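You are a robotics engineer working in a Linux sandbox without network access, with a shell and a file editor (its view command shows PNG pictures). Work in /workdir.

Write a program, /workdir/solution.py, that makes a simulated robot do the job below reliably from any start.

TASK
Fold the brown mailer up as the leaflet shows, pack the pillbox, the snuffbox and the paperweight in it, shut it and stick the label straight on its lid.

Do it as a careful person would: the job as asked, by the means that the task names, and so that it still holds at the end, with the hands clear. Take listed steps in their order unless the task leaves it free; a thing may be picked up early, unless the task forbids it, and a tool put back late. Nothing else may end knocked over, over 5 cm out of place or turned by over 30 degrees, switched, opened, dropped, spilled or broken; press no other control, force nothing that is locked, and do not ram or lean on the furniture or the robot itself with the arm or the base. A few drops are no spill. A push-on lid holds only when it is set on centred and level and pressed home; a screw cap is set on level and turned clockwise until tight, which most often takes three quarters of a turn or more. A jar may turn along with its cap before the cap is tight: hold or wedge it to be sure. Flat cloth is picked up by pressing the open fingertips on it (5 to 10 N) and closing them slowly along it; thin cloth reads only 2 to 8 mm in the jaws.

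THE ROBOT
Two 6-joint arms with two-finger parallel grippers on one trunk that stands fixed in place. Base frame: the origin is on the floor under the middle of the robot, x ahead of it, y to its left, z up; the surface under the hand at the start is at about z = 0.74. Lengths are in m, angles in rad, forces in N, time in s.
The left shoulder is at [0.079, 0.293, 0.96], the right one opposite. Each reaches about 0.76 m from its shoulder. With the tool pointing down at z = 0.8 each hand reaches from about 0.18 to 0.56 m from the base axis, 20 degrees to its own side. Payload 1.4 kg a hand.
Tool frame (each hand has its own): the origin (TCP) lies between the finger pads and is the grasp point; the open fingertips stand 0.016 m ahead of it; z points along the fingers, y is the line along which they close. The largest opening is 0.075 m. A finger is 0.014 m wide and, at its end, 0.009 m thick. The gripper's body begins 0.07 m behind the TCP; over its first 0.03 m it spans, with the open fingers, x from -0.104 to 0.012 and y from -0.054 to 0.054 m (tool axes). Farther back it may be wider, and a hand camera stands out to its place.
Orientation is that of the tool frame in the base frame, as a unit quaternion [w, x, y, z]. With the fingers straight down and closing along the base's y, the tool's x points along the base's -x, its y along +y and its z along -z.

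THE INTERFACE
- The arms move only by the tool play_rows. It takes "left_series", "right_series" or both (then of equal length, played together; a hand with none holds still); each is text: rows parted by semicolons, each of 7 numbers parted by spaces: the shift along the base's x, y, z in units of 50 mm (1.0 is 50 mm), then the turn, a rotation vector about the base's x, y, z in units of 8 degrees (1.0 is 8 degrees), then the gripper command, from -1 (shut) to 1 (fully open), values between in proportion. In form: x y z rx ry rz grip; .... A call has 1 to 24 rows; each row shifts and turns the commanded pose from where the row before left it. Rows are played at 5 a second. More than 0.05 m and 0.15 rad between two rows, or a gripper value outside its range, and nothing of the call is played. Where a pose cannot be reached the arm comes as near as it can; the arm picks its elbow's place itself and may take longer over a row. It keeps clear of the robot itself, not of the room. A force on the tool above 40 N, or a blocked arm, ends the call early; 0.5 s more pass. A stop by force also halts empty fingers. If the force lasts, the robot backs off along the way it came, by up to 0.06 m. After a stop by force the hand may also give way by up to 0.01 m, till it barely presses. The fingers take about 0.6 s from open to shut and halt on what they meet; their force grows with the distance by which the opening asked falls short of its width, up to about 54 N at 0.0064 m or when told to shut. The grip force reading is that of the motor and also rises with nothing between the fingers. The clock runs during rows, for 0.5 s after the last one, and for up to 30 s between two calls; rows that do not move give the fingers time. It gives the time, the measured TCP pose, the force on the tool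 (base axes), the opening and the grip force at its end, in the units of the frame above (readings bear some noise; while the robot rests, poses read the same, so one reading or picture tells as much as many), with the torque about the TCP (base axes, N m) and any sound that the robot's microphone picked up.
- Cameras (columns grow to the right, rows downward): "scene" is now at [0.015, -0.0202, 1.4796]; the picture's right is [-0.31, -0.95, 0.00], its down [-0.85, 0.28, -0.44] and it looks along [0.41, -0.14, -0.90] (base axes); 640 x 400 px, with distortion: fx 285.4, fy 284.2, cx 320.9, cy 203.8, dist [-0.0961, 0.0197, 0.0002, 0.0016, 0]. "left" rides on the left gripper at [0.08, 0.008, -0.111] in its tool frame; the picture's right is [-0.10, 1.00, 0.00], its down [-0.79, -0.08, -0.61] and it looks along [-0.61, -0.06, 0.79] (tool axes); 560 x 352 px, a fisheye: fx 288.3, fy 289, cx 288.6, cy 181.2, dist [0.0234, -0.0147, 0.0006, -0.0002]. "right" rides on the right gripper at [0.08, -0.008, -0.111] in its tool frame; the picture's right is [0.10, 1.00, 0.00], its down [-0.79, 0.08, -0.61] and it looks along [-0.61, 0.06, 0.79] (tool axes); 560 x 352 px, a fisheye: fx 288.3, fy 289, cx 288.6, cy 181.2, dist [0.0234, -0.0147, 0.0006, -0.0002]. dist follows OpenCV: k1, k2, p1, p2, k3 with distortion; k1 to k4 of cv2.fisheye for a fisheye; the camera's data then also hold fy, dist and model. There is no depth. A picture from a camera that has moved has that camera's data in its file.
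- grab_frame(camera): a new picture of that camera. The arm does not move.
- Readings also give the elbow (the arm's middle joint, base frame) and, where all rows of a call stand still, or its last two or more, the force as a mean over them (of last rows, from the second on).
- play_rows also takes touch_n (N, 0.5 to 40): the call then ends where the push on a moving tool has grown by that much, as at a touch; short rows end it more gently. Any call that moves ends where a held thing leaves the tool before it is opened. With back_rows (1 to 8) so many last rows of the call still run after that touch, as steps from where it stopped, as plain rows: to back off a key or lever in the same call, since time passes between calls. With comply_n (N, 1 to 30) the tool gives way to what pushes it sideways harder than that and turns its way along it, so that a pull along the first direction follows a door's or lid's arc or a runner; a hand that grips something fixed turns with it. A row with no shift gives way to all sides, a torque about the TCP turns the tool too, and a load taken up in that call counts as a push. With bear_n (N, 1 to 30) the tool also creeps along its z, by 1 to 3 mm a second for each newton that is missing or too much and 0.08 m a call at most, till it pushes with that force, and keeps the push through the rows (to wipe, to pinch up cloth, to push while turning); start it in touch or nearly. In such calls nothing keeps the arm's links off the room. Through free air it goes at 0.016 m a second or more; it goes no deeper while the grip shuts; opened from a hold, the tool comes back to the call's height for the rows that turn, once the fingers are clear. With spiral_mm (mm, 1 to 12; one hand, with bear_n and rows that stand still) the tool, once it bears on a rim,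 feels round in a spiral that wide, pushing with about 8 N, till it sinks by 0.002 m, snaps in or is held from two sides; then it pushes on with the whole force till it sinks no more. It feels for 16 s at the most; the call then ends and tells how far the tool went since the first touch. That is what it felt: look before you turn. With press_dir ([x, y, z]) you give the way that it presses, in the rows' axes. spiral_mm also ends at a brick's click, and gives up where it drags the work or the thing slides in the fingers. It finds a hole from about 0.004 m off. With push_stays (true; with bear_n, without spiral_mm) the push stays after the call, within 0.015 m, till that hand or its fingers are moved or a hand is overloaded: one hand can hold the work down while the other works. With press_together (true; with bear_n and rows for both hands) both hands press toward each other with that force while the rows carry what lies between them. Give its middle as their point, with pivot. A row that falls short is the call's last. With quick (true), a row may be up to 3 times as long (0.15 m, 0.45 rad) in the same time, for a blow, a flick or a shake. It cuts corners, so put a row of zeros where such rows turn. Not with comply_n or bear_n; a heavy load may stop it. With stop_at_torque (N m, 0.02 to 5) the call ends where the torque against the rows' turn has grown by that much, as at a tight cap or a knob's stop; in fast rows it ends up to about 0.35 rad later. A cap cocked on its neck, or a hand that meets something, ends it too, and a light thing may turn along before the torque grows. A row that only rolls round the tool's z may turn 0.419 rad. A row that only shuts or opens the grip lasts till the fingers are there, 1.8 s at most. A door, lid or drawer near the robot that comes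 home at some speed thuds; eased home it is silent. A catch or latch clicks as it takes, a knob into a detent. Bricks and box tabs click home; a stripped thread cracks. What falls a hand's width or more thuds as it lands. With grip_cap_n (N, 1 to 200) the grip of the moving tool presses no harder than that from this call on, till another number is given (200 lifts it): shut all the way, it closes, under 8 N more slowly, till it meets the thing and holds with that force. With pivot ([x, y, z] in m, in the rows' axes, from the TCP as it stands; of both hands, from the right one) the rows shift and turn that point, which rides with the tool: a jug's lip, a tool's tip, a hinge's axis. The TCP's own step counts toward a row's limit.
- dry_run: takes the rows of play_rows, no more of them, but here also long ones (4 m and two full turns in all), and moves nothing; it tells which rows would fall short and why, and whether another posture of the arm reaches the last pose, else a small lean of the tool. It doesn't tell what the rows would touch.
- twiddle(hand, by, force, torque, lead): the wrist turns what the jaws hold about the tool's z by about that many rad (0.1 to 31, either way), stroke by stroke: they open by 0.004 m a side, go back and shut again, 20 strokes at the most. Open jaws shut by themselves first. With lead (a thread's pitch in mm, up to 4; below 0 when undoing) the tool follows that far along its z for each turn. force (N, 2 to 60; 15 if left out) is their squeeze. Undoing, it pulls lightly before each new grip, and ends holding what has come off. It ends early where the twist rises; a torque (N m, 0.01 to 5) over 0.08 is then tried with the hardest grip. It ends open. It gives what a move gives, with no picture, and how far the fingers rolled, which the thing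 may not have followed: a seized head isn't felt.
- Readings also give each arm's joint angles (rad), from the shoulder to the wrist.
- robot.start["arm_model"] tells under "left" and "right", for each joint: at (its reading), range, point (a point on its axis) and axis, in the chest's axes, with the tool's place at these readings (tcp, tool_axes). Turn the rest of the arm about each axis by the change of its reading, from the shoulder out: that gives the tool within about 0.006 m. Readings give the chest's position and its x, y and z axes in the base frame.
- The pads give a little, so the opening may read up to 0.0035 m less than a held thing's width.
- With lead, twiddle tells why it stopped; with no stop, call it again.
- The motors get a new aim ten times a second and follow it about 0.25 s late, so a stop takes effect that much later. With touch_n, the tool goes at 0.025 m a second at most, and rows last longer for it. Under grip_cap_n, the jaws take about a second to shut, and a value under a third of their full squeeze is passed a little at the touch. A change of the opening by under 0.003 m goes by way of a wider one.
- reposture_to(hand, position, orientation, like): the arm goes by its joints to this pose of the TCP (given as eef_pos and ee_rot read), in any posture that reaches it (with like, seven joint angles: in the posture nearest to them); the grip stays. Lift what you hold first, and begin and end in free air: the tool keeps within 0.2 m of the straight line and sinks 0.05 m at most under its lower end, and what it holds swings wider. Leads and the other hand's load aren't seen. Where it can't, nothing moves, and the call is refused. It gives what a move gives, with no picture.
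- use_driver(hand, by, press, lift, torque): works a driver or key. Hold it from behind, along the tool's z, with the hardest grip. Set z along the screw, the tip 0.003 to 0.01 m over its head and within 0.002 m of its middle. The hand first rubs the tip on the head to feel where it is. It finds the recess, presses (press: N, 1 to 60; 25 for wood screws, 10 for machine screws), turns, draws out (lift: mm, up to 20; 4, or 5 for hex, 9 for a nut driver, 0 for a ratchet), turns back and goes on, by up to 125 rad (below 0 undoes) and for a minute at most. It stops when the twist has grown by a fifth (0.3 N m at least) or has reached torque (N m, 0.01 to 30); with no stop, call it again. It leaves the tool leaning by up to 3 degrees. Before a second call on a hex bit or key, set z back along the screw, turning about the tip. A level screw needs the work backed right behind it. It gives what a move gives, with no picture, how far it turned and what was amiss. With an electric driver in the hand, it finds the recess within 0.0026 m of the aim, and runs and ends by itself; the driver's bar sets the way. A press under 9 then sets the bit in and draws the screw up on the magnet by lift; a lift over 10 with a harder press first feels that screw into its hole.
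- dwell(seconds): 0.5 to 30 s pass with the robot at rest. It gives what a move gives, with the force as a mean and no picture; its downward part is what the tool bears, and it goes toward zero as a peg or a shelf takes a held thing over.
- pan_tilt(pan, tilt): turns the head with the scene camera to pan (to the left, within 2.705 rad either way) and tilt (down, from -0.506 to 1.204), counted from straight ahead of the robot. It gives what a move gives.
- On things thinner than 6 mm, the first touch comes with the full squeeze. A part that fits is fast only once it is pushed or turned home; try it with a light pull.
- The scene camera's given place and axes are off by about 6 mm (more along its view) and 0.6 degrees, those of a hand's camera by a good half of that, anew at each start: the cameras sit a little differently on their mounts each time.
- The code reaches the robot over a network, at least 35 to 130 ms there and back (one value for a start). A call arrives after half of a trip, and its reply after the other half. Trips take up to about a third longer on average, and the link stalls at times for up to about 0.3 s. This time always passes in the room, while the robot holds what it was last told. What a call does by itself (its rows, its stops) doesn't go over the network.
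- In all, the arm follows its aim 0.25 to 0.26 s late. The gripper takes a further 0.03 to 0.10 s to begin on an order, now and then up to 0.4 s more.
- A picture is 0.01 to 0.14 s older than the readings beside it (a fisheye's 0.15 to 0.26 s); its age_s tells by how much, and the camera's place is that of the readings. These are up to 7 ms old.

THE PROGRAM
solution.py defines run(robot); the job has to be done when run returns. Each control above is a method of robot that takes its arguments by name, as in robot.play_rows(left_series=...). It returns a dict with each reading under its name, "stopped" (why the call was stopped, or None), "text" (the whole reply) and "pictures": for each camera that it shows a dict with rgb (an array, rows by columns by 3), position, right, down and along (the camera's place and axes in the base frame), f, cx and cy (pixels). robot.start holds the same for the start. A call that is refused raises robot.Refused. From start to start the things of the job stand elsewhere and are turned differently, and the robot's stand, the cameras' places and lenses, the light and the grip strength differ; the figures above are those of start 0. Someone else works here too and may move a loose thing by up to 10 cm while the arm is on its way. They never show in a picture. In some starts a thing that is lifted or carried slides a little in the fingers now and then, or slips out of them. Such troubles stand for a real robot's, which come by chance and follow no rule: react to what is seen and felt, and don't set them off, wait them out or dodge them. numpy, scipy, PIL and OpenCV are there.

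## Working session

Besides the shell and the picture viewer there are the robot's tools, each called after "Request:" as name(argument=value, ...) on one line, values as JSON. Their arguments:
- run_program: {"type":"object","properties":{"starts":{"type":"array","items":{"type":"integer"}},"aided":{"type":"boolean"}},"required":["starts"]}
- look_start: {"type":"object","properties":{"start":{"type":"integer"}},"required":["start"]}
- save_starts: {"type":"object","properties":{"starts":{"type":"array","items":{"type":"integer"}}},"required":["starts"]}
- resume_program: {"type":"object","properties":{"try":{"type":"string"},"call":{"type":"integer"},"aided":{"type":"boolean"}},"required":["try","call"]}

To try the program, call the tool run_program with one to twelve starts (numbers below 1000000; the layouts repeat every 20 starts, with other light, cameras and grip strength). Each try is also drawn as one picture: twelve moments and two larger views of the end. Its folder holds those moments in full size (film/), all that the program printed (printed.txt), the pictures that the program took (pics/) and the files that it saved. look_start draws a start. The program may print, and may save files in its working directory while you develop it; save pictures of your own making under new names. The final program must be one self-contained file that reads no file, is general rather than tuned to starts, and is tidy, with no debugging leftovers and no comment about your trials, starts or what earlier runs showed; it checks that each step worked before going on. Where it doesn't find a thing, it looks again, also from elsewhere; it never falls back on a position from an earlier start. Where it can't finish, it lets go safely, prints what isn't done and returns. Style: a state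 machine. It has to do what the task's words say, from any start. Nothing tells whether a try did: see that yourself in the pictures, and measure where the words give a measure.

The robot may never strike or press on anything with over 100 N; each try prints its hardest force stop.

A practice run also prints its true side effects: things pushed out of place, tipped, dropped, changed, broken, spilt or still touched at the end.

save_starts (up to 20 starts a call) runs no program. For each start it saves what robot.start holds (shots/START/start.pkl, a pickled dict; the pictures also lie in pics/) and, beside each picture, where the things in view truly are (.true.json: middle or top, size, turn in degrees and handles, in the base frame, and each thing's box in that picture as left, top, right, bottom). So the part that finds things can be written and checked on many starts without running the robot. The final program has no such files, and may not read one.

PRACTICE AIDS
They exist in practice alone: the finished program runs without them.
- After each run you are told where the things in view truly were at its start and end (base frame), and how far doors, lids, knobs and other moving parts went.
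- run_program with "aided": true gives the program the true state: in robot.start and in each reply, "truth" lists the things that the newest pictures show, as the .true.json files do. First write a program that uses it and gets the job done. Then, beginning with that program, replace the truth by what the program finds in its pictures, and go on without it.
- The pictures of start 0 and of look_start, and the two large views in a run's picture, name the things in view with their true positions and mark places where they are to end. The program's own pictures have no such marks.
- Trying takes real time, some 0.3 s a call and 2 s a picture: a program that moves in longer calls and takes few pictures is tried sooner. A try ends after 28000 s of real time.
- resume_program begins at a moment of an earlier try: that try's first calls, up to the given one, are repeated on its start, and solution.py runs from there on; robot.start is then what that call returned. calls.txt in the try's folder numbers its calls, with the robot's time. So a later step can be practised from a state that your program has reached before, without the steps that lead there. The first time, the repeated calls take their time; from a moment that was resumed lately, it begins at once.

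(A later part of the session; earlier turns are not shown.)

View /workdir/v/s0.png

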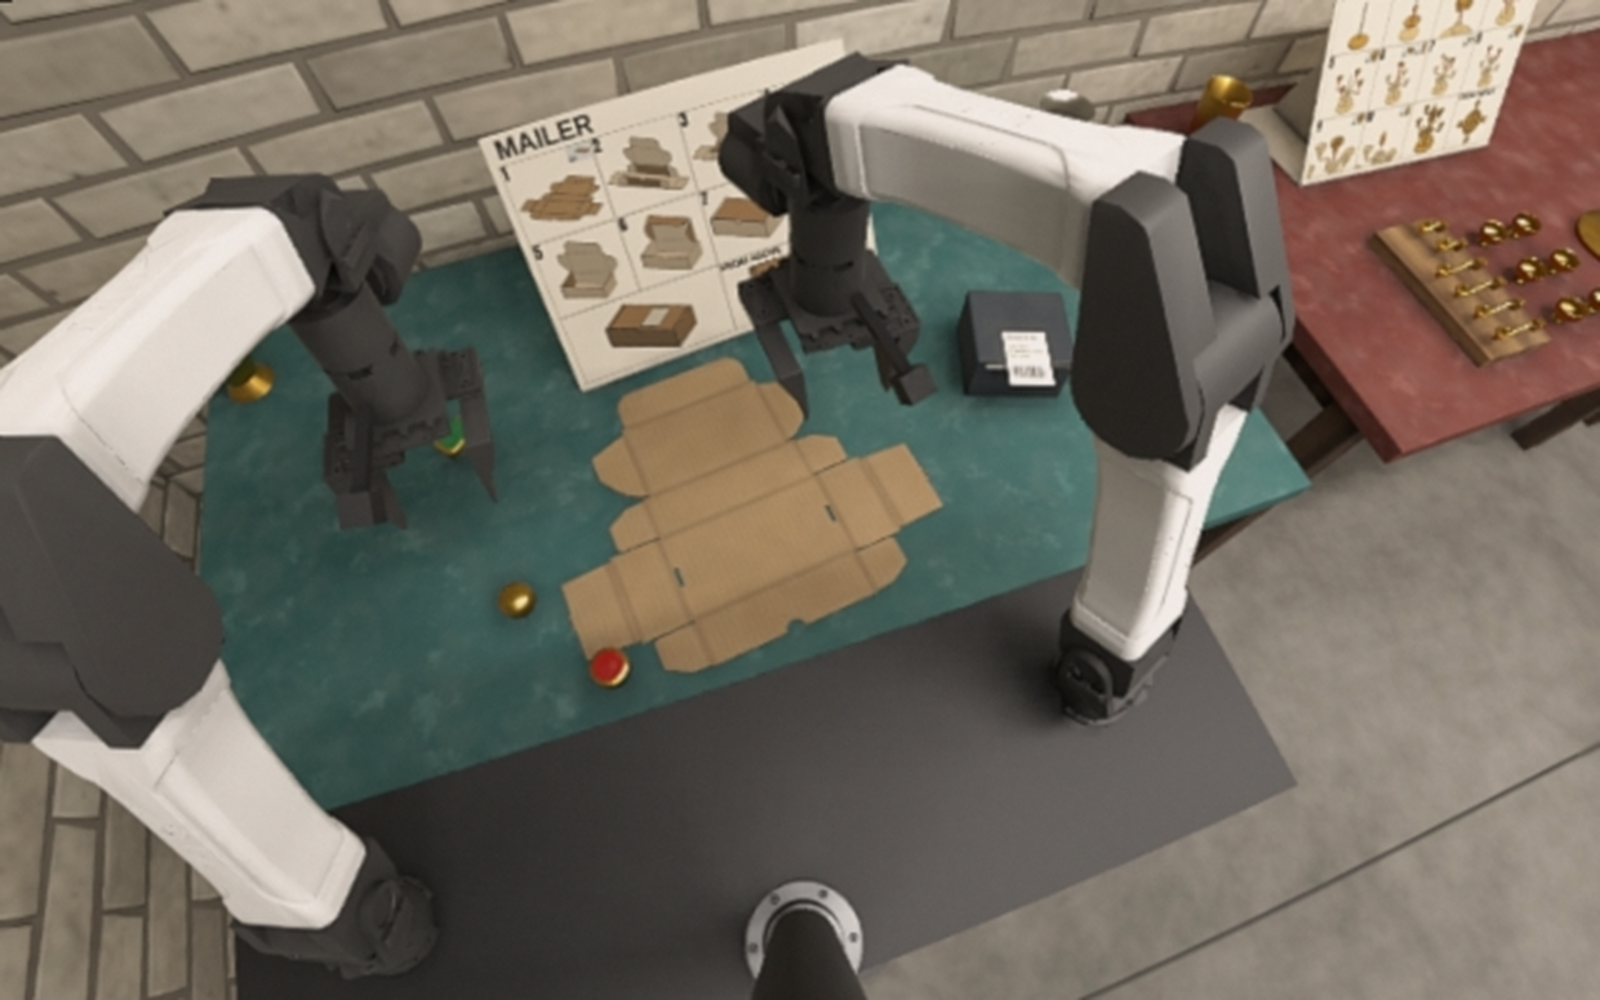

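View /workdir/v/m0.png

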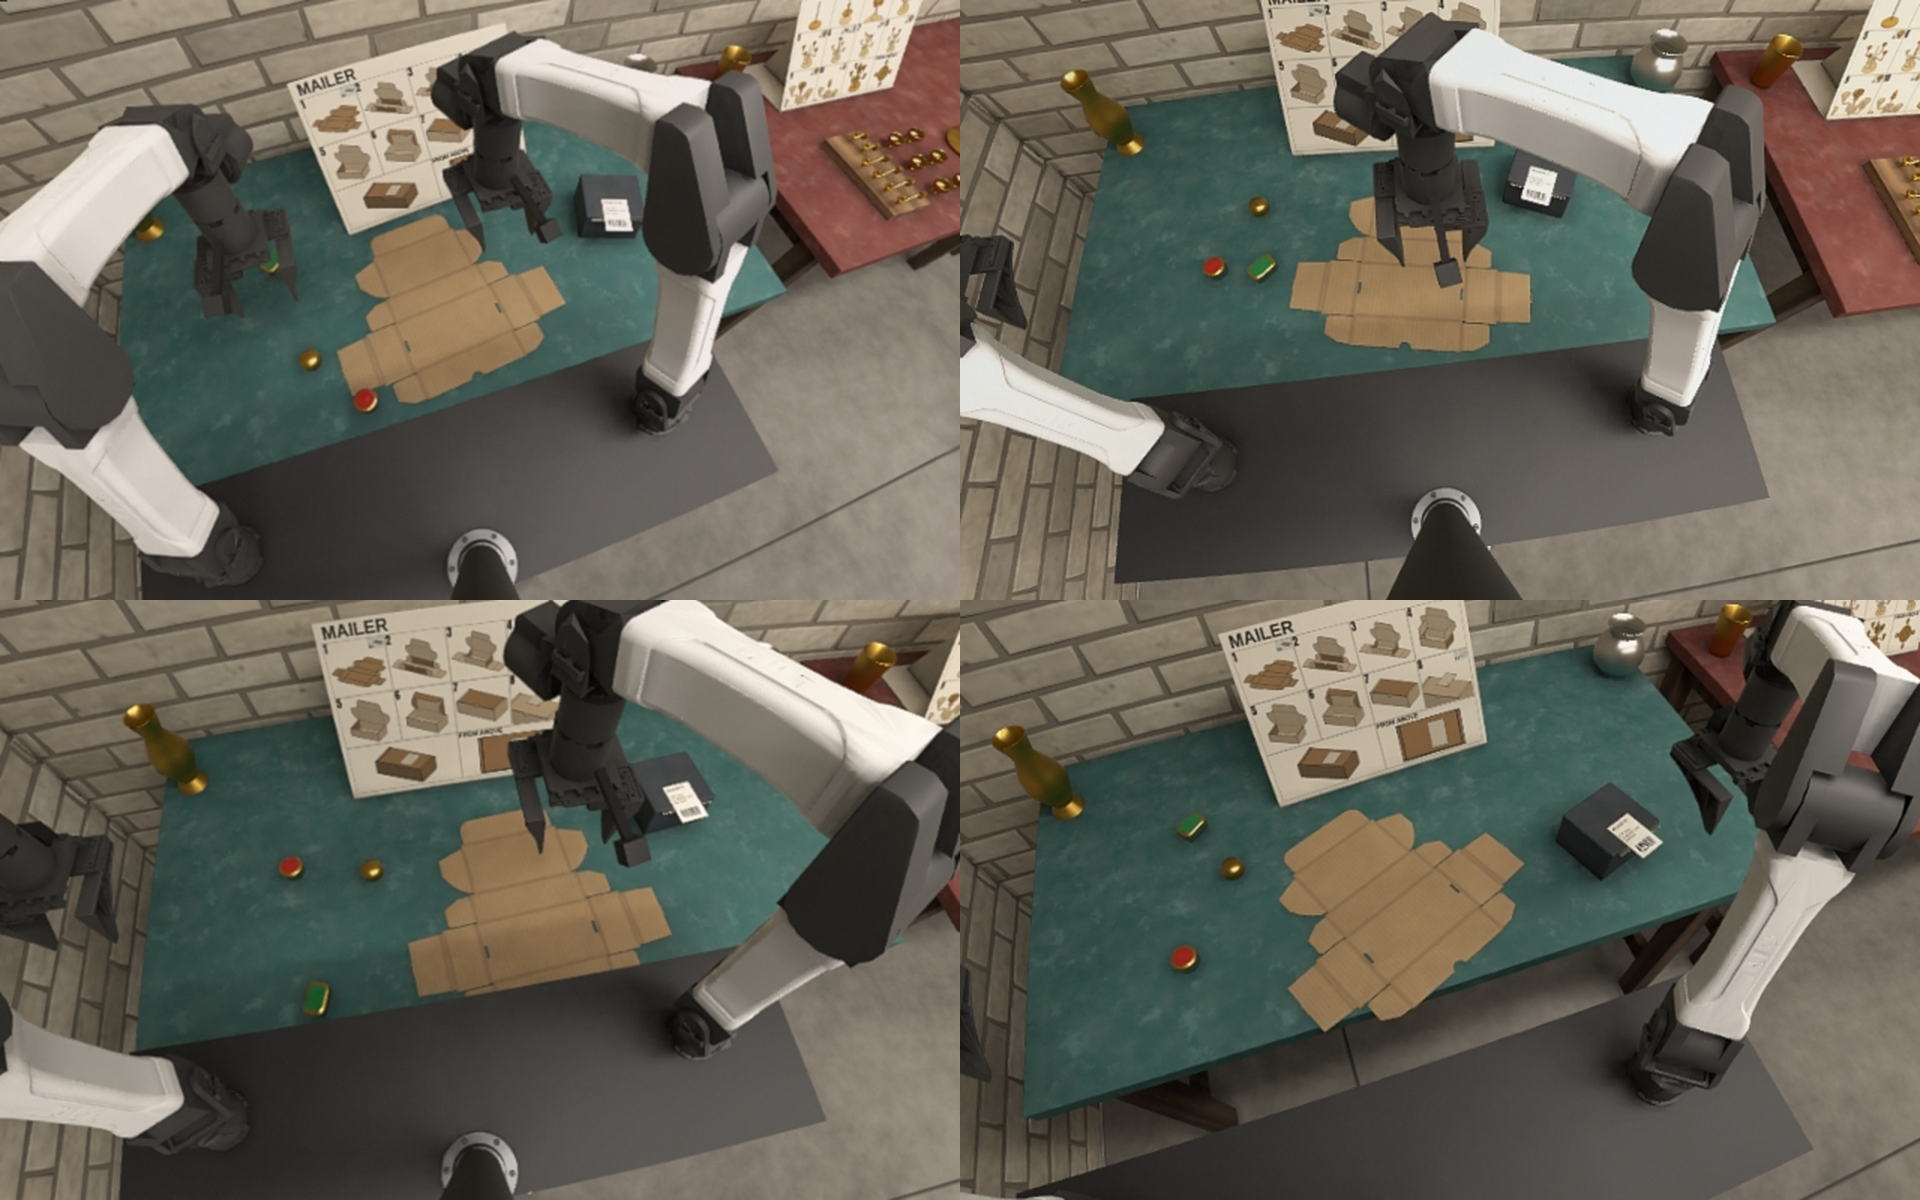

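View /workdir/v/m4.png

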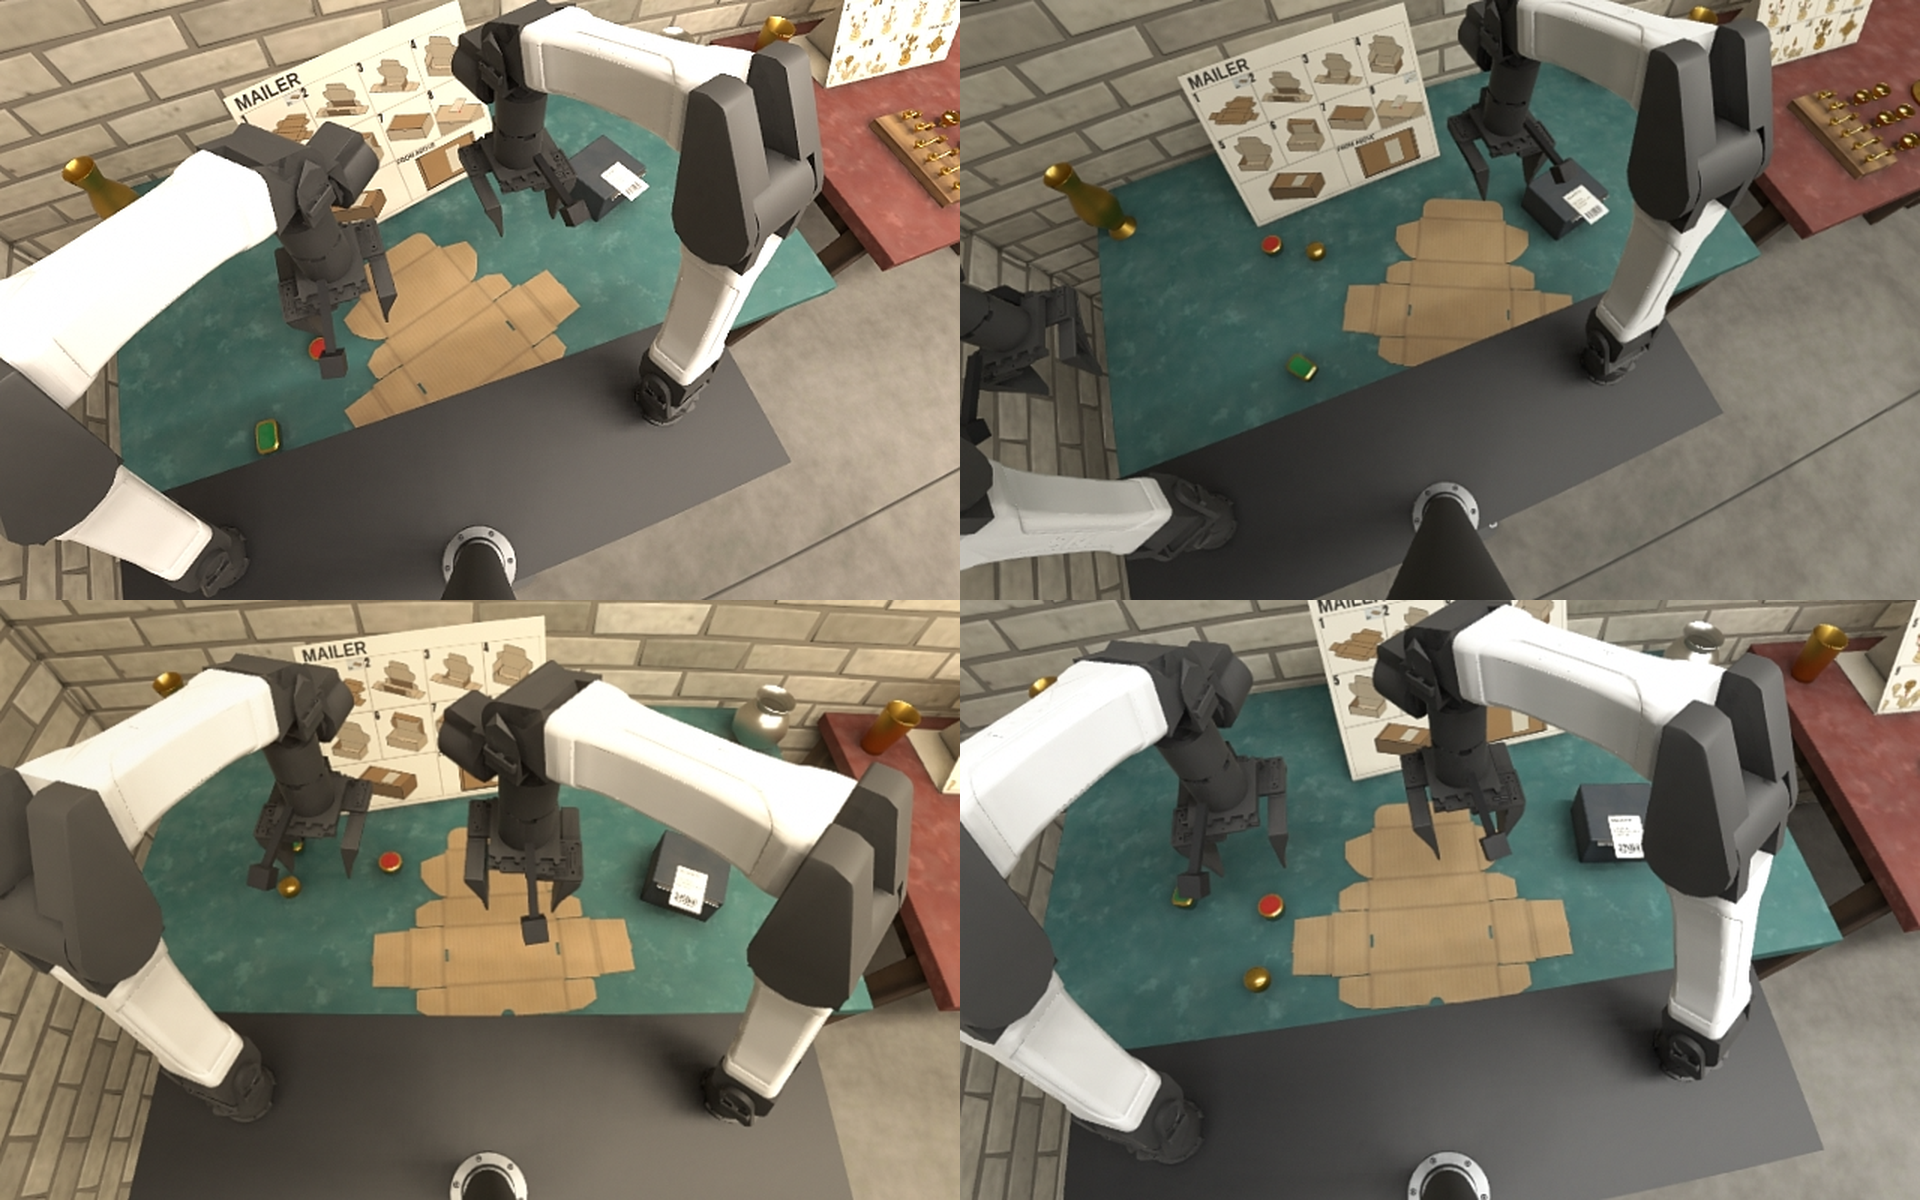

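View /workdir/v/m8.png

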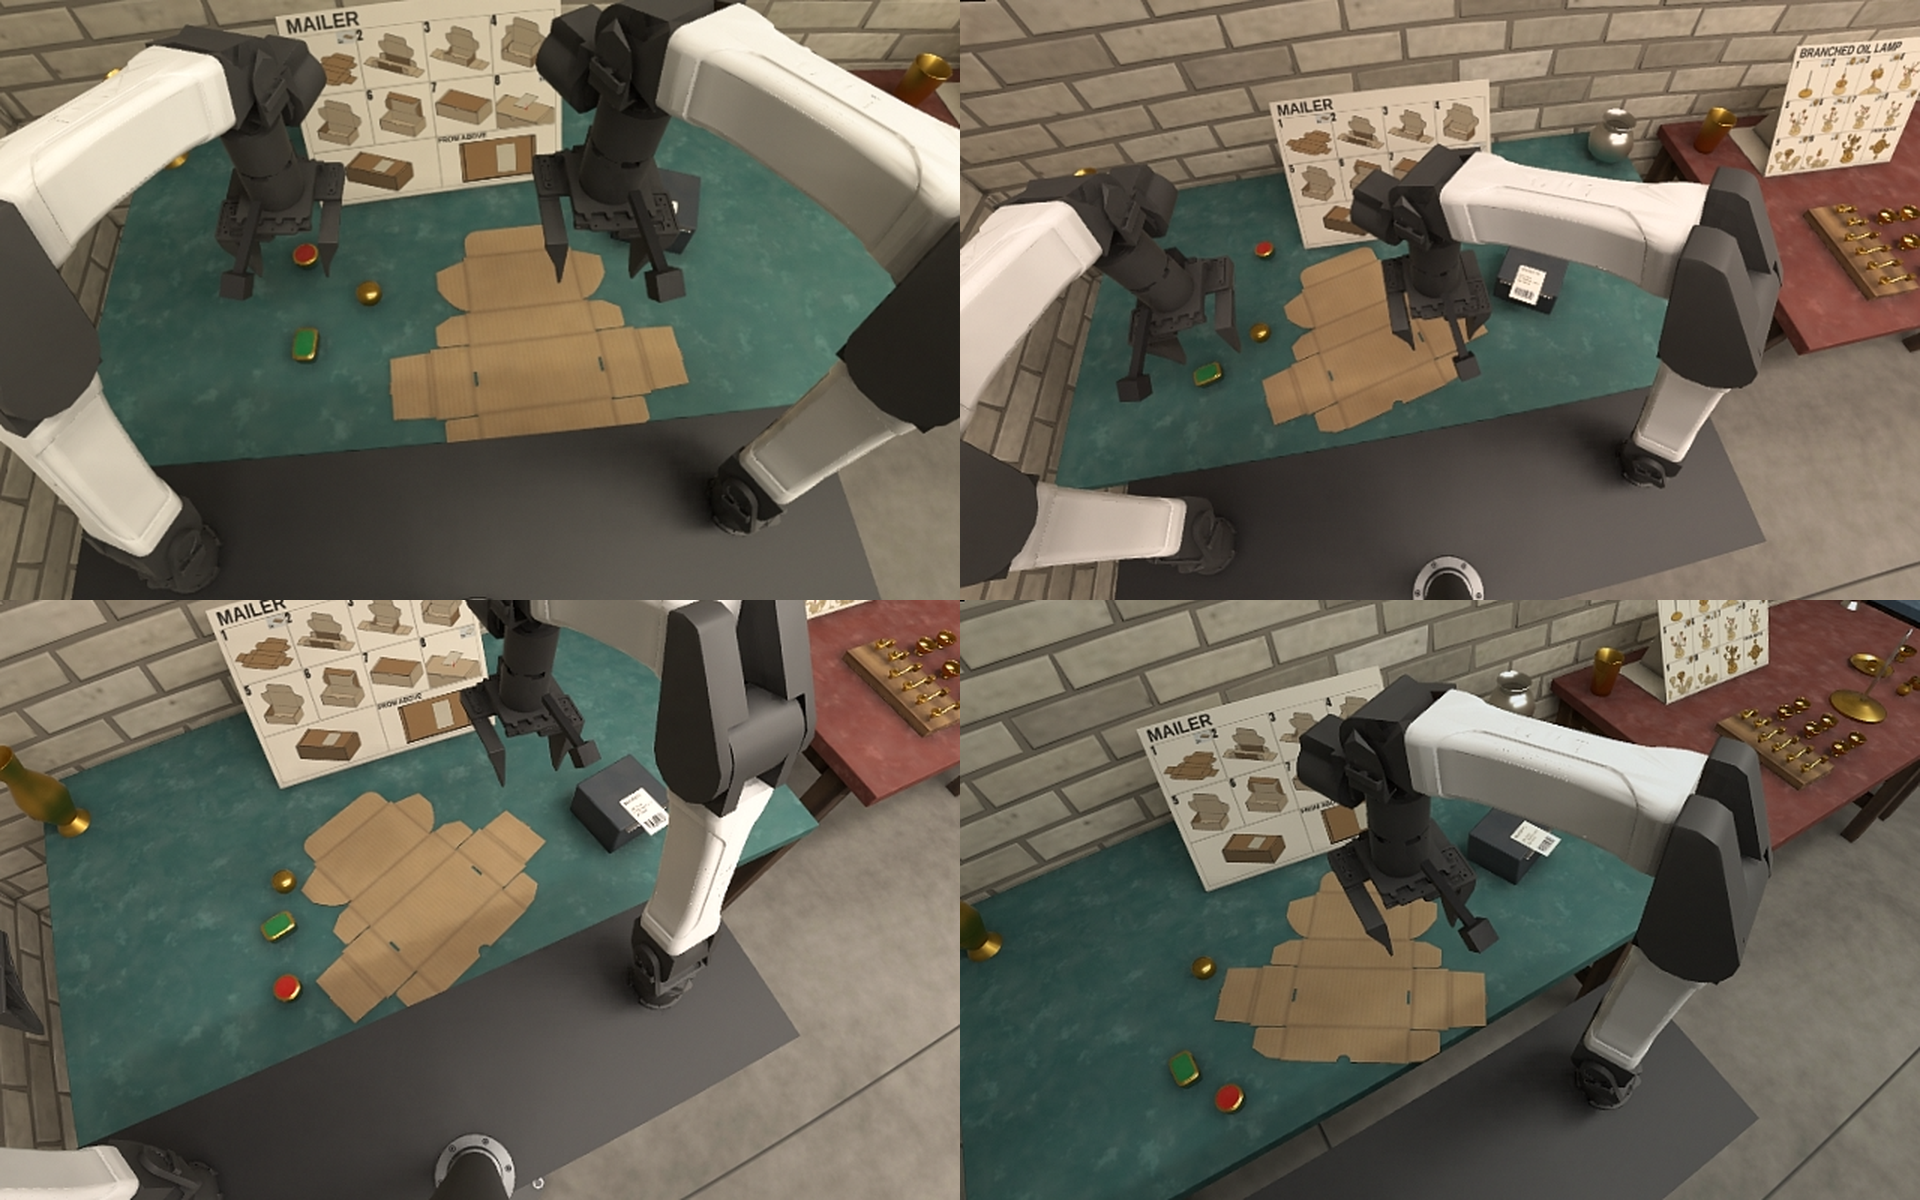

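```bash
cd /workdir; python3 -c "
import json,pickle
for i in range(20):
    T={}
    for c in ['scene','right','left']:
        d=json.load(open(f'shots/{i}/pics/000_{c}.true.json'))
        for t in d['things']: T[t['name']]=t
    s=pickle.load(open(f'shots/{i}/start.pkl','rb'))
    print(i,'chest',s['chest position'],s['chest axes'][0],'L',s['left_eef_pos'],'R',s['right_eef_pos'],s['head pan, tilt'])
    for n in T:
        if 'size' in T[n] and 'inside' not in n: print('    ',n,T[n]['centre'],T[n]['size'],T[n]['yaw'])
"
```

```text
0 chest [-0.0002, 0.0002, 0.9599] [1.0, 0.0, 0.0] L [0.3587, 0.1708, 0.9559] R [0.3552, -0.1729, 0.9544] [-0.319, 1.121]
     brown mailer [0.33, -0.073, 0.741] [0.196, 0.103, 0.003] -83.0
     pillbox [0.241, 0.11, 0.751] [0.04, 0.04, 0.022] -53.0
     snuffbox [0.573, 0.23, 0.751] [0.034, 0.05, 0.022] 42.0
     paperweight [0.346, 0.192, 0.751] [0.038, 0.038, 0.023] 153.0
     label [0.425, -0.435, 0.815] [0.05, 0.075, 0.0] -109.0
1 chest [0.0001, -0.0002, 0.96] [1.0, 0.0, 0.0] L [0.2609, 0.5868, 0.9555] R [0.2708, -0.0236, 0.9855] [-0.119, 1.201]
     brown mailer [0.332, 0.015, 0.741] [0.196, 0.103, 0.003] -101.0
     pillbox [0.419, 0.37, 0.751] [0.04, 0.04, 0.022] -180.0
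     snuffbox [0.407, 0.28, 0.751] [0.034, 0.05, 0.022] 41.0
     paperweight [0.547, 0.294, 0.751] [0.038, 0.038, 0.023] 164.0
     label [0.478, -0.236, 0.815] [0.05, 0.075, 0.0] -115.0
2 chest [-0.0001, -0.0002, 0.9598] [1.0, 0.0, 0.0] L [0.2822, 0.4291, 0.9768] R [0.2854, -0.1732, 1.0103] [-0.182, 1.143]
     brown mailer [0.262, -0.159, 0.741] [0.196, 0.103, 0.003] -86.0
     pillbox [0.466, 0.242, 0.751] [0.04, 0.04, 0.022] 96.0
     snuffbox [0.224, 0.207, 0.751] [0.034, 0.05, 0.022] 72.0
     paperweight [0.438, 0.104, 0.751] [0.038, 0.038, 0.023] -84.0
     label [0.438, -0.447, 0.815] [0.05, 0.075, 0.0] -83.0
3 chest [0.0, -0.0002, 0.96] [1.0, 0.0, 0.0] L [0.2696, 0.452, 0.9556] R [0.3145, -0.5374, 0.9549] [-0.321, 1.045]
     brown mailer [0.41, -0.106, 0.741] [0.196, 0.103, 0.003] -65.0
     pillbox [0.456, 0.249, 0.751] [0.04, 0.04, 0.022] -122.0
     snuffbox [0.718, 0.213, 0.751] [0.034, 0.05, 0.022] 43.0
     paperweight [0.605, 0.156, 0.751] [0.038, 0.038, 0.023] -146.0
     label [0.408, -0.481, 0.815] [0.05, 0.075, 0.0] -69.0
     label feeder [0.451, -0.465, 0.777] [0.12, 0.118, 0.075] -69.0
4 chest [0.0001, 0.0, 0.96] [1.0, 0.0, 0.0] L [0.2669, 0.0564, 0.9559] R [0.3388, -0.203, 0.9544] [-0.337, 1.155]
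     brown mailer [0.245, -0.082, 0.741] [0.196, 0.103, 0.003] -72.0
     pillbox [0.333, 0.146, 0.751] [0.04, 0.04, 0.022] 63.0
     snuffbox [0.218, 0.257, 0.751] [0.034, 0.05, 0.022] -94.0
     paperweight [0.431, 0.085, 0.751] [0.038, 0.038, 0.023] 139.0
     label [0.445, -0.456, 0.815] [0.05, 0.075, 0.0] -68.0
5 chest [-0.0, -0.0, 0.9601] [1.0, 0.0, 0.0] L [0.2935, 0.4145, 0.9536] R [0.3501, -0.2616, 0.9551] [-0.363, 1.19]
     brown mailer [0.257, -0.151, 0.741] [0.196, 0.103, 0.003] -115.0
     pillbox [0.526, 0.141, 0.751] [0.04, 0.04, 0.022] 35.0
     snuffbox [0.26, 0.148, 0.751] [0.034, 0.05, 0.022] 128.0
     paperweight [0.482, 0.062, 0.751] [0.038, 0.038, 0.023] 169.0
     label [0.345, -0.448, 0.815] [0.05, 0.075, 0.0] -75.0
     label feeder [0.389, -0.436, 0.777] [0.12, 0.118, 0.075] -75.0
6 chest [0.0, 0.0002, 0.96] [1.0, 0.0, 0.0] L [0.3328, 0.2162, 0.9542] R [0.2707, -0.0391, 0.9809] [0.012, 1.112]
     brown mailer [0.295, -0.026, 0.741] [0.196, 0.103, 0.003] -86.0
     pillbox [0.462, 0.172, 0.751] [0.04, 0.04, 0.022] 75.0
     snuffbox [0.511, 0.357, 0.751] [0.034, 0.05, 0.022] -85.0
     paperweight [0.416, 0.352, 0.751] [0.038, 0.038, 0.023] -119.0
     label [0.375, -0.325, 0.815] [0.05, 0.075, 0.0] -112.0
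7 chest [-0.0002, 0.0001, 0.9599] [1.0, 0.0, 0.0] L [0.345, 0.1831, 0.9536] R [0.326, -0.0749, 0.9543] [-0.15, 1.134]
     brown mailer [0.3, -0.03, 0.741] [0.196, 0.103, 0.003] -94.0
     pillbox [0.383, 0.213, 0.751] [0.04, 0.04, 0.022] -12.0
     snuffbox [0.431, 0.354, 0.751] [0.034, 0.05, 0.022] -105.0
     paperweight [0.268, 0.238, 0.751] [0.038, 0.038, 0.023] 43.0
     label [0.389, -0.351, 0.815] [0.05, 0.075, 0.0] -97.0
8 chest [-0.0001, 0.0002, 0.9601] [1.0, 0.0, 0.0] L [0.3566, 0.1725, 0.9554] R [0.2939, -0.1581, 1.0044] [-0.098, 1.105]
     brown mailer [0.278, -0.121, 0.741] [0.196, 0.103, 0.003] -88.0
     pillbox [0.503, 0.223, 0.751] [0.04, 0.04, 0.022] 82.0
     snuffbox [0.347, 0.216, 0.751] [0.034, 0.05, 0.022] 85.0
     paperweight [0.428, 0.123, 0.751] [0.038, 0.038, 0.023] 178.0
     label [0.48, -0.33, 0.815] [0.05, 0.075, 0.0] -111.0
9 chest [0.0001, -0.0, 0.96] [1.0, 0.0, 0.0] L [0.2913, 0.2644, 0.9771] R [0.2664, -0.0578, 0.9542] [-0.197, 1.065]
     brown mailer [0.344, 0.06, 0.741] [0.196, 0.103, 0.003] -75.0
     pillbox [0.632, 0.274, 0.751] [0.04, 0.04, 0.022] 78.0
     snuffbox [0.359, 0.376, 0.751] [0.034, 0.05, 0.022] 16.0
     paperweight [0.433, 0.281, 0.751] [0.038, 0.038, 0.023] -127.0
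     label [0.403, -0.24, 0.815] [0.05, 0.075, 0.0] -123.0
10 chest [0.0001, 0.0001, 0.9599] [1.0, 0.0, 0.0] L [0.2819, 0.4318, 0.9531] R [0.364, -0.266, 0.9547] [-0.435, 1.15]
     brown mailer [0.324, -0.1, 0.741] [0.196, 0.103, 0.003] -68.0
     pillbox [0.289, 0.154, 0.751] [0.04, 0.04, 0.022] 179.0
     snuffbox [0.391, 0.14, 0.751] [0.034, 0.05, 0.022] 11.0
     paperweight [0.469, 0.112, 0.751] [0.038, 0.038, 0.023] 85.0
     label [0.309, -0.46, 0.815] [0.05, 0.075, 0.0] -80.0
     label feeder [0.353, -0.452, 0.777] [0.12, 0.118, 0.075] -80.0
11 chest [0.0, -0.0, 0.96] [1.0, 0.0, 0.0] L [0.2827, 0.4351, 1.0017] R [0.2811, -0.1795, 1.0139] [-0.548, 0.963]
     brown mailer [0.383, -0.094, 0.741] [0.196, 0.103, 0.003] -122.0
     pillbox [0.321, 0.127, 0.751] [0.04, 0.04, 0.022] -168.0
     snuffbox [0.396, 0.172, 0.751] [0.034, 0.05, 0.022] 95.0
     paperweight [0.553, 0.097, 0.751] [0.038, 0.038, 0.023] 103.0
     label [0.454, -0.501, 0.815] [0.05, 0.075, 0.0] -68.0
12 chest [0.0001, 0.0001, 0.9601] [1.0, 0.0, 0.0] L [0.3596, 0.3598, 0.9545] R [0.3143, -0.3543, 0.9489] [0.11, 1.134]
     brown mailer [0.285, 0.063, 0.741] [0.196, 0.103, 0.003] -117.0
     pillbox [0.279, 0.43, 0.751] [0.04, 0.04, 0.022] 85.0
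     snuffbox [0.295, 0.307, 0.751] [0.034, 0.05, 0.022] -13.0
     paperweight [0.383, 0.391, 0.751] [0.038, 0.038, 0.023] -144.0
     label [0.251, -0.25, 0.815] [0.05, 0.075, 0.0] -125.0
     label feeder [0.288, -0.276, 0.777] [0.12, 0.118, 0.075] -125.0
13 chest [0.0001, 0.0001, 0.9601] [1.0, 0.0, 0.0] L [0.291, 0.268, 0.9957] R [0.2704, -0.0448, 0.9547] [0.044, 1.084]
     brown mailer [0.31, 0.014, 0.741] [0.196, 0.103, 0.003] -106.0
     pillbox [0.23, 0.329, 0.751] [0.04, 0.04, 0.022] -107.0
     snuffbox [0.422, 0.371, 0.751] [0.034, 0.05, 0.022] -162.0
     paperweight [0.48, 0.26, 0.751] [0.038, 0.038, 0.023] -49.0
     label [0.393, -0.31, 0.815] [0.05, 0.075, 0.0] -72.0
14 chest [0.0002, -0.0001, 0.96] [1.0, 0.0, 0.0] L [0.2957, 0.4549, 0.9769] R [0.2706, 0.0345, 0.9546] [0.218, 1.189]
     brown mailer [0.208, 0.09, 0.741] [0.196, 0.103, 0.003] -90.0
     pillbox [0.218, 0.499, 0.751] [0.04, 0.04, 0.022] -69.0
     snuffbox [0.355, 0.329, 0.751] [0.034, 0.05, 0.022] 148.0
     paperweight [0.376, 0.444, 0.751] [0.038, 0.038, 0.023] 172.0
     label [0.334, -0.255, 0.815] [0.05, 0.075, 0.0] -115.0
15 chest [0.0001, 0.0, 0.96] [1.0, 0.0, 0.0] L [0.2835, 0.4299, 0.9529] R [0.347, -0.1872, 0.9546] [-0.007, 1.087]
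     brown mailer [0.38, -0.159, 0.741] [0.196, 0.103, 0.003] -89.0
     pillbox [0.337, 0.266, 0.751] [0.04, 0.04, 0.022] -116.0
     snuffbox [0.332, 0.126, 0.751] [0.034, 0.05, 0.022] -69.0
     paperweight [0.482, 0.071, 0.751] [0.038, 0.038, 0.023] 167.0
     label [0.494, -0.409, 0.815] [0.05, 0.075, 0.0] -79.0
16 chest [0.0001, -0.0001, 0.96] [1.0, 0.0, 0.0] L [0.296, 0.1554, 0.9891] R [0.2836, -0.4336, 0.993] [-0.072, 1.094]
     brown mailer [0.369, -0.034, 0.741] [0.196, 0.103, 0.003] -101.0
     pillbox [0.295, 0.306, 0.751] [0.04, 0.04, 0.022] -124.0
     snuffbox [0.502, 0.289, 0.751] [0.034, 0.05, 0.022] -43.0
     paperweight [0.364, 0.264, 0.751] [0.038, 0.038, 0.023] -109.0
     label [0.346, -0.382, 0.815] [0.05, 0.075, 0.0] -68.0
     label feeder [0.388, -0.365, 0.777] [0.12, 0.118, 0.075] -68.0
17 chest [0.0001, 0.0003, 0.96] [1.0, 0.0, 0.0] L [0.3274, 0.2221, 0.9553] R [0.3168, -0.1017, 0.9546] [-0.169, 1.175]
     brown mailer [0.27, -0.012, 0.741] [0.196, 0.103, 0.003] -73.0
     pillbox [0.213, 0.335, 0.751] [0.04, 0.04, 0.022] -85.0
     snuffbox [0.329, 0.216, 0.751] [0.034, 0.05, 0.022] 19.0
     paperweight [0.252, 0.232, 0.751] [0.038, 0.038, 0.023] -21.0
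     label [0.463, -0.358, 0.815] [0.05, 0.075, 0.0] -71.0
18 chest [0.0, -0.0002, 0.9601] [1.0, 0.0, 0.0] L [0.3583, 0.2707, 0.9547] R [0.2638, -0.0688, 0.9945] [-0.096, 1.068]
     brown mailer [0.366, 0.024, 0.741] [0.196, 0.103, 0.003] -88.0
     pillbox [0.281, 0.282, 0.751] [0.04, 0.04, 0.022] 143.0
     snuffbox [0.4, 0.284, 0.751] [0.034, 0.05, 0.022] 130.0
     paperweight [0.48, 0.285, 0.751] [0.038, 0.038, 0.023] 120.0
     label [0.505, -0.415, 0.815] [0.05, 0.075, 0.0] -120.0
19 chest [0.0001, -0.0001, 0.9598] [1.0, 0.0, 0.0] L [0.2894, 0.1665, 1.0183] R [0.2611, -0.0794, 0.9872] [-0.307, 1.162]
     brown mailer [0.318, -0.082, 0.741] [0.196, 0.103, 0.003] -81.0
     pillbox [0.286, 0.268, 0.751] [0.04, 0.04, 0.022] -89.0
     snuffbox [0.509, 0.176, 0.751] [0.034, 0.05, 0.022] -7.0
     paperweight [0.353, 0.28, 0.751] [0.038, 0.038, 0.023] 43.0
     label [0.326, -0.406, 0.815] [0.05, 0.075, 0.0] -80.0
```

```bash
cd /workdir; cat > solution.py <<'EOF'
import numpy as np, pickle, time
from scipy.spatial.transform import Rotation as Rot

def q2R(q): return Rot.from_quat([q[1],q[2],q[3],q[0]]).as_matrix()
DOWN=np.array([[-1,0,0],[0,1,0],[0,0,-1.]])
def rows_to(p0,R0,p1,R1,g,n=None):
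    d=np.array(p1)-p0; rv=Rot.from_matrix(R1@R0.T).as_rotvec()
    n=n or max(1,int(np.ceil(max(np.linalg.norm(d)/0.03,np.linalg.norm(rv)/0.12))))
    r=list(d/n/0.05)+list(np.degrees(rv)/n/8)+[g]
    return [r]*n
def txt(rows): return '; '.join(' '.join('%.5f'%v for v in r) for r in rows)
def run(robot):
    s=robot.start
    print([k for k in dir(robot) if not k.startswith('_')])
    cmd={h:(np.array(s[h+'_eef_pos']),q2R(s[h+'_ee_rot'])) for h in('left','right')}
    def show(r,h):
        p=np.array(r[h+'_eef_pos']);R=q2R(r[h+'_ee_rot'])
        print(h,'t',r['clock'],'err',np.round((p-cmd[h][0])*1000,1),np.round(np.degrees(Rot.from_matrix(R@cmd[h][1].T).as_rotvec()),2),'F',r[h+'_wrist_force'],r['stopped'],list(r['pictures']))
    def go(h,p,R,g=1):
        rows=rows_to(*cmd[h],p,R,g)
        for i in range(0,len(rows),24):
            r=robot.play_rows(**{h+'_series':txt(rows[i:i+24])})
        cmd[h]=(np.array(p),R); show(r,h); return r
    for i in range(3):
        r=robot.play_rows(right_series='0 0 0 0 0 0 1'); show(r,'right')
    print(r['text']); print(r.keys())
    go('left',[0.3,0.4,0.98],DOWN)
    for p in ([0.40,-0.17,0.95],[0.35,-0.17,0.95],[0.35,-0.12,0.95],[0.35,-0.12,1.0],[0.35,-0.12,0.95],[0.352,-0.12,0.95],[0.354,-0.12,0.95],[0.356,-0.12,0.95],[0.358,-0.12,0.95],[0.36,-0.12,0.95],[0.36,-0.12,0.948],[0.36,-0.12,0.946],[0.36,-0.12,0.944]):
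        r=go('right',p,DOWN)
    for i in range(2):
        r=robot.play_rows(right_series='0 0 0 0 0 0 1'); show(r,'right')
    R=Rot.from_euler('y',-30,degrees=True).as_matrix()@DOWN
    for y in (-0.05,-0.15,-0.25):
        go('right',[0.60,y,0.90],R)
        r=robot.grab_frame(camera='right')
        print(r['text'])
    R=Rot.from_euler('y',-50,degrees=True).as_matrix()@DOWN
    for y in (-0.25,-0.15,-0.05):
        go('right',[0.62,y,0.96],R)
        r=robot.grab_frame(camera='right')
    go('right',[0.3,-0.4,0.98],DOWN)
    r=robot.pan_tilt(pan=-0.2,tilt=1.1)
    r=robot.grab_frame(camera='scene')
    print(r['text']); print(r.get('truth'))
EOF
```

```text
(no output)
```

Request:
run_program(starts=[0], aided=true)

```text
start 0: the program ran to its end; ended at 31 s after 34 calls; force stops 0; side effects: none; picture: runs/002_start0/film.png
truly, at the start (base frame, m): brown mailer middle [0.33, -0.073, 0.741], turned -83.0 degrees; pillbox middle [0.241, 0.11, 0.751], turned -53.0 degrees; brown mailer inside top [0.333, -0.073, 0.743], turned -83.0 degrees; snuffbox middle [0.573, 0.23, 0.751], turned 42.0 degrees; paperweight middle [0.346, 0.192, 0.751], turned 153.0 degrees; label middle [0.425, -0.435, 0.815], turned -109.0 degrees; brown mailer right outer wall middle [0.344, -0.198, 0.741], turned to -0.0 degrees (shut 90.0, open 0.0); brown mailer right wall top middle [0.348, -0.229, 0.741], turned to -0.0 degrees (shut 90.0, open 0.0); brown mailer right back ear middle [0.42, -0.181, 0.741], turned to 0.0 degrees (shut 90.0, open 0.0); brown mailer right inner wall middle [0.351, -0.259, 0.741], turned to -0.0 degrees (shut 90.0, open 0.0); brown mailer left inner wall middle [0.308, 0.113, 0.742], turned to 0.0 degrees (shut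 90.0, open 0.0); brown mailer right front ear middle [0.266, -0.199, 0.741], turned to -0.0 degrees (shut 90.0, open 0.0); brown mailer left wall top middle [0.311, 0.083, 0.741], turned to -0.0 degrees (shut 90.0, open 0.0); brown mailer back wall middle [0.408, -0.064, 0.741], turned to 0.0 degrees (shut 90.0, open 0.0); brown mailer left back ear middle [0.393, 0.052, 0.741], turned to 0.0 degrees (shut 90.0, open 0.0); brown mailer left outer wall middle [0.315, 0.052, 0.741], turned to -0.0 degrees (shut 90.0, open 0.0)
truly, at the end (base frame, m): brown mailer middle [0.33, -0.073, 0.741], turned -83.0 degrees; pillbox middle [0.241, 0.11, 0.751], turned -53.0 degrees; brown mailer inside top [0.333, -0.073, 0.743], turned -83.0 degrees; snuffbox middle [0.573, 0.23, 0.751], turned 42.0 degrees; paperweight middle [0.346, 0.192, 0.751], turned 153.0 degrees; label middle [0.425, -0.435, 0.815], turned -109.0 degrees; label feeder middle [0.468, -0.45, 0.777], turned -109.0 degrees; brown mailer right inner wall middle [0.351, -0.259, 0.741], turned to -0.0 degrees (shut 90.0, open 0.0); brown mailer right wall top middle [0.348, -0.229, 0.741], turned to -0.0 degrees (shut 90.0, open 0.0); brown mailer right front ear middle [0.266, -0.199, 0.741], turned to -0.0 degrees (shut 90.0, open 0.0); brown mailer right outer wall middle [0.344, -0.198, 0.741], turned to -0.0 degrees (shut 90.0, open 0.0); brown mailer right back ear middle [0.42, -0.181, 0.741], turned to 0.0 degrees (shut 90.0, open 0.0); brown mailer left inner wall middle [0.308, 0.113, 0.742], turned to 0.0 degrees (shut 90.0, open 0.0); brown mailer left wall top middle [0.311, 0.083, 0.741], turned to -0.0 degrees (shut 90.0, open 0.0); brown mailer front wall middle [0.251, -0.082, 0.742], turned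 to 0.0 degrees (shut 90.0, open 0.0); brown mailer right lid wing middle [0.498, -0.161, 0.742], turned to 0.0 degrees (shut 90.0, open 0.0)
truly, parts that move: brown mailer right outer wall turns from 90 (shut) to 0 (open) degrees: -0 at the start, -0 to -0 on the way, -0 at the end; brown mailer right wall top turns from 90 (shut) to 0 (open) degrees: -0 at the start, -0 to -0 on the way, -0 at the end; brown mailer right back ear turns from 90 (shut) to 0 (open) degrees: 0 at the start, 0 to 0 on the way, 0 at the end; brown mailer right inner wall turns from 90 (shut) to 0 (open) degrees: -0 at the start, -0 to -0 on the way, -0 at the end; brown mailer left inner wall turns from 90 (shut) to 0 (open) degrees: 0 at the start, 0 to 0 on the way, 0 at the end; brown mailer right front ear turns from 90 (shut) to 0 (open) degrees: -0 at the start, -0 to -0 on the way, -0 at the end; brown mailer left wall top turns from 90 (shut) to 0 (open) degrees: -0 at the start, -0 to -0 on the way, -0 at the end; brown mailer back wall turns from 90 (shut) to 0 (open) degrees: 0 at the start, 0 to 0 on the way, 0 at the end
 0.076], 'yaw': -83.0}, {'name': 'snuffbox', 'centre': [0.573, 0.23, 0.751], 'size': [0.034, 0.05, 0.022], 'yaw': 42.0, 'tilt': 0, 'foot_top_z': [0.74, 0.762]}, {'name': 'paperweight', 'centre': [0.346, 0.192, 0.751], 'size': [0.038, 0.038, 0.023], 'yaw': 153.0, 'tilt': 0, 'foot_top_z': [0.74, 0.763]}, {'name': 'label', 'centre': [0.425, -0.435, 0.815], 'size': [0.05, 0.075, 0.0], 'yaw': -109.0, 'tilt': 0, 'foot_top_z': [0.815, 0.816]}, {'name': 'label feeder', 'centre': [0.468, -0.45, 0.777], 'size': [0.12, 0.118, 0.075], 'yaw': -109.0, 'tilt': 0, 'foot_top_z': [0.74, 0.815]}, {'name': 'brown mailer right inner wall', 'centre': [0.351, -0.259, 0.741], 'handles':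 [[0.353, -0.278, 0.741]], 'moves': 'turns', 'axis': [-0.99, -0.12, 0.0], 'pivot': [0.348, -0.232, 0.741], 'now': -0.0, 'shut_open': [90.0, 0.0]}, {'name': 'brown mailer right wall top', 'centre': [0.348, -0.229, 0.741], 'moves': 'turns', 'axis': [-0.99, -0.12, 0.0], 'pivot': [0.347, -0.225, 0.741], 'now': -0.0, 'shut_open': [90.0, 0.0]}, {'name': 'brown mailer right front ear', 'centre': [0.266, -0.199, 0.741], 'handles': [[0.272, -0.215, 0.741]], 'moves': 'turns', 'axis': [-0.99, -0.12, 0.0], 'pivot': [0.261, -0.177, 0.741], 'now': -0.0, 'shut_open': [90.0, 0.0]}, {'name': 'brown mailer right outer wall', 'centre': [0.344, -0.198, 0.741], 'moves': 'turns', 'axis': [-0.99, -0.12, 0.0], 'pivot': [0.341, -0.171, 0.741], 'now': -0.0, 'shut_open': [90.0, 0.0]}, {'name': 'brown mailer right back ear', 'centre': [0.42, -0.181, 0.741], 'handles': [[0.418, -0.198, 0.741]], 'moves': 'turns', 'axis': [-0.99, -0.12, 0.0], 'pivot': [0.42, -0.158, 0.741], 'now': 0.0, 'shut_open': [90.0, 0.0]}, {'name': 'brown mailer left inner wall', 'centre': [0.308, 0.113, 0.742], 'handles': [[0.306, 0.132, 0.742]], 'moves': 'turns', 'axis': [0.99, 0.12, 0.0], 'pivot': [0.311, 0.086, 0.741], 'now': 0.0, 'shut_open': [90.0, 0.0]}, {'name': 'brown mailer left wall top', 'centre': [0.311, 0.083, 0.741], 'moves': 'turns', 'axis': [0.99, 0.12, 0.0], 'pivot': [0.312, 0.079, 0.741], 'now': -0.0, 'shut_open': [90.0, 0.0]}, {'name': 'brown mailer front wall', 'centre': [0.251, -0.082, 0.742], 'moves': 'turns', 'axis': [-0.12, 0.99, 0.0], 'pivot': [0.278, -0.079, 0.741], 'now': 0.0, 'shut_open': [90.0, 0.0]}, {'name': 'brown mailer right lid wing', 'centre': [0.498, -0.161, 0.742], 'handles': [[0.51, -0.178, 0.742]], 'moves': 'turns', 'axis': [-0.99, -0.12, 0.0], 'pivot': [0.493, -0.142, 0.742], 'now': 0.0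, 'shut_open': [90.0, 0.0]}]
```

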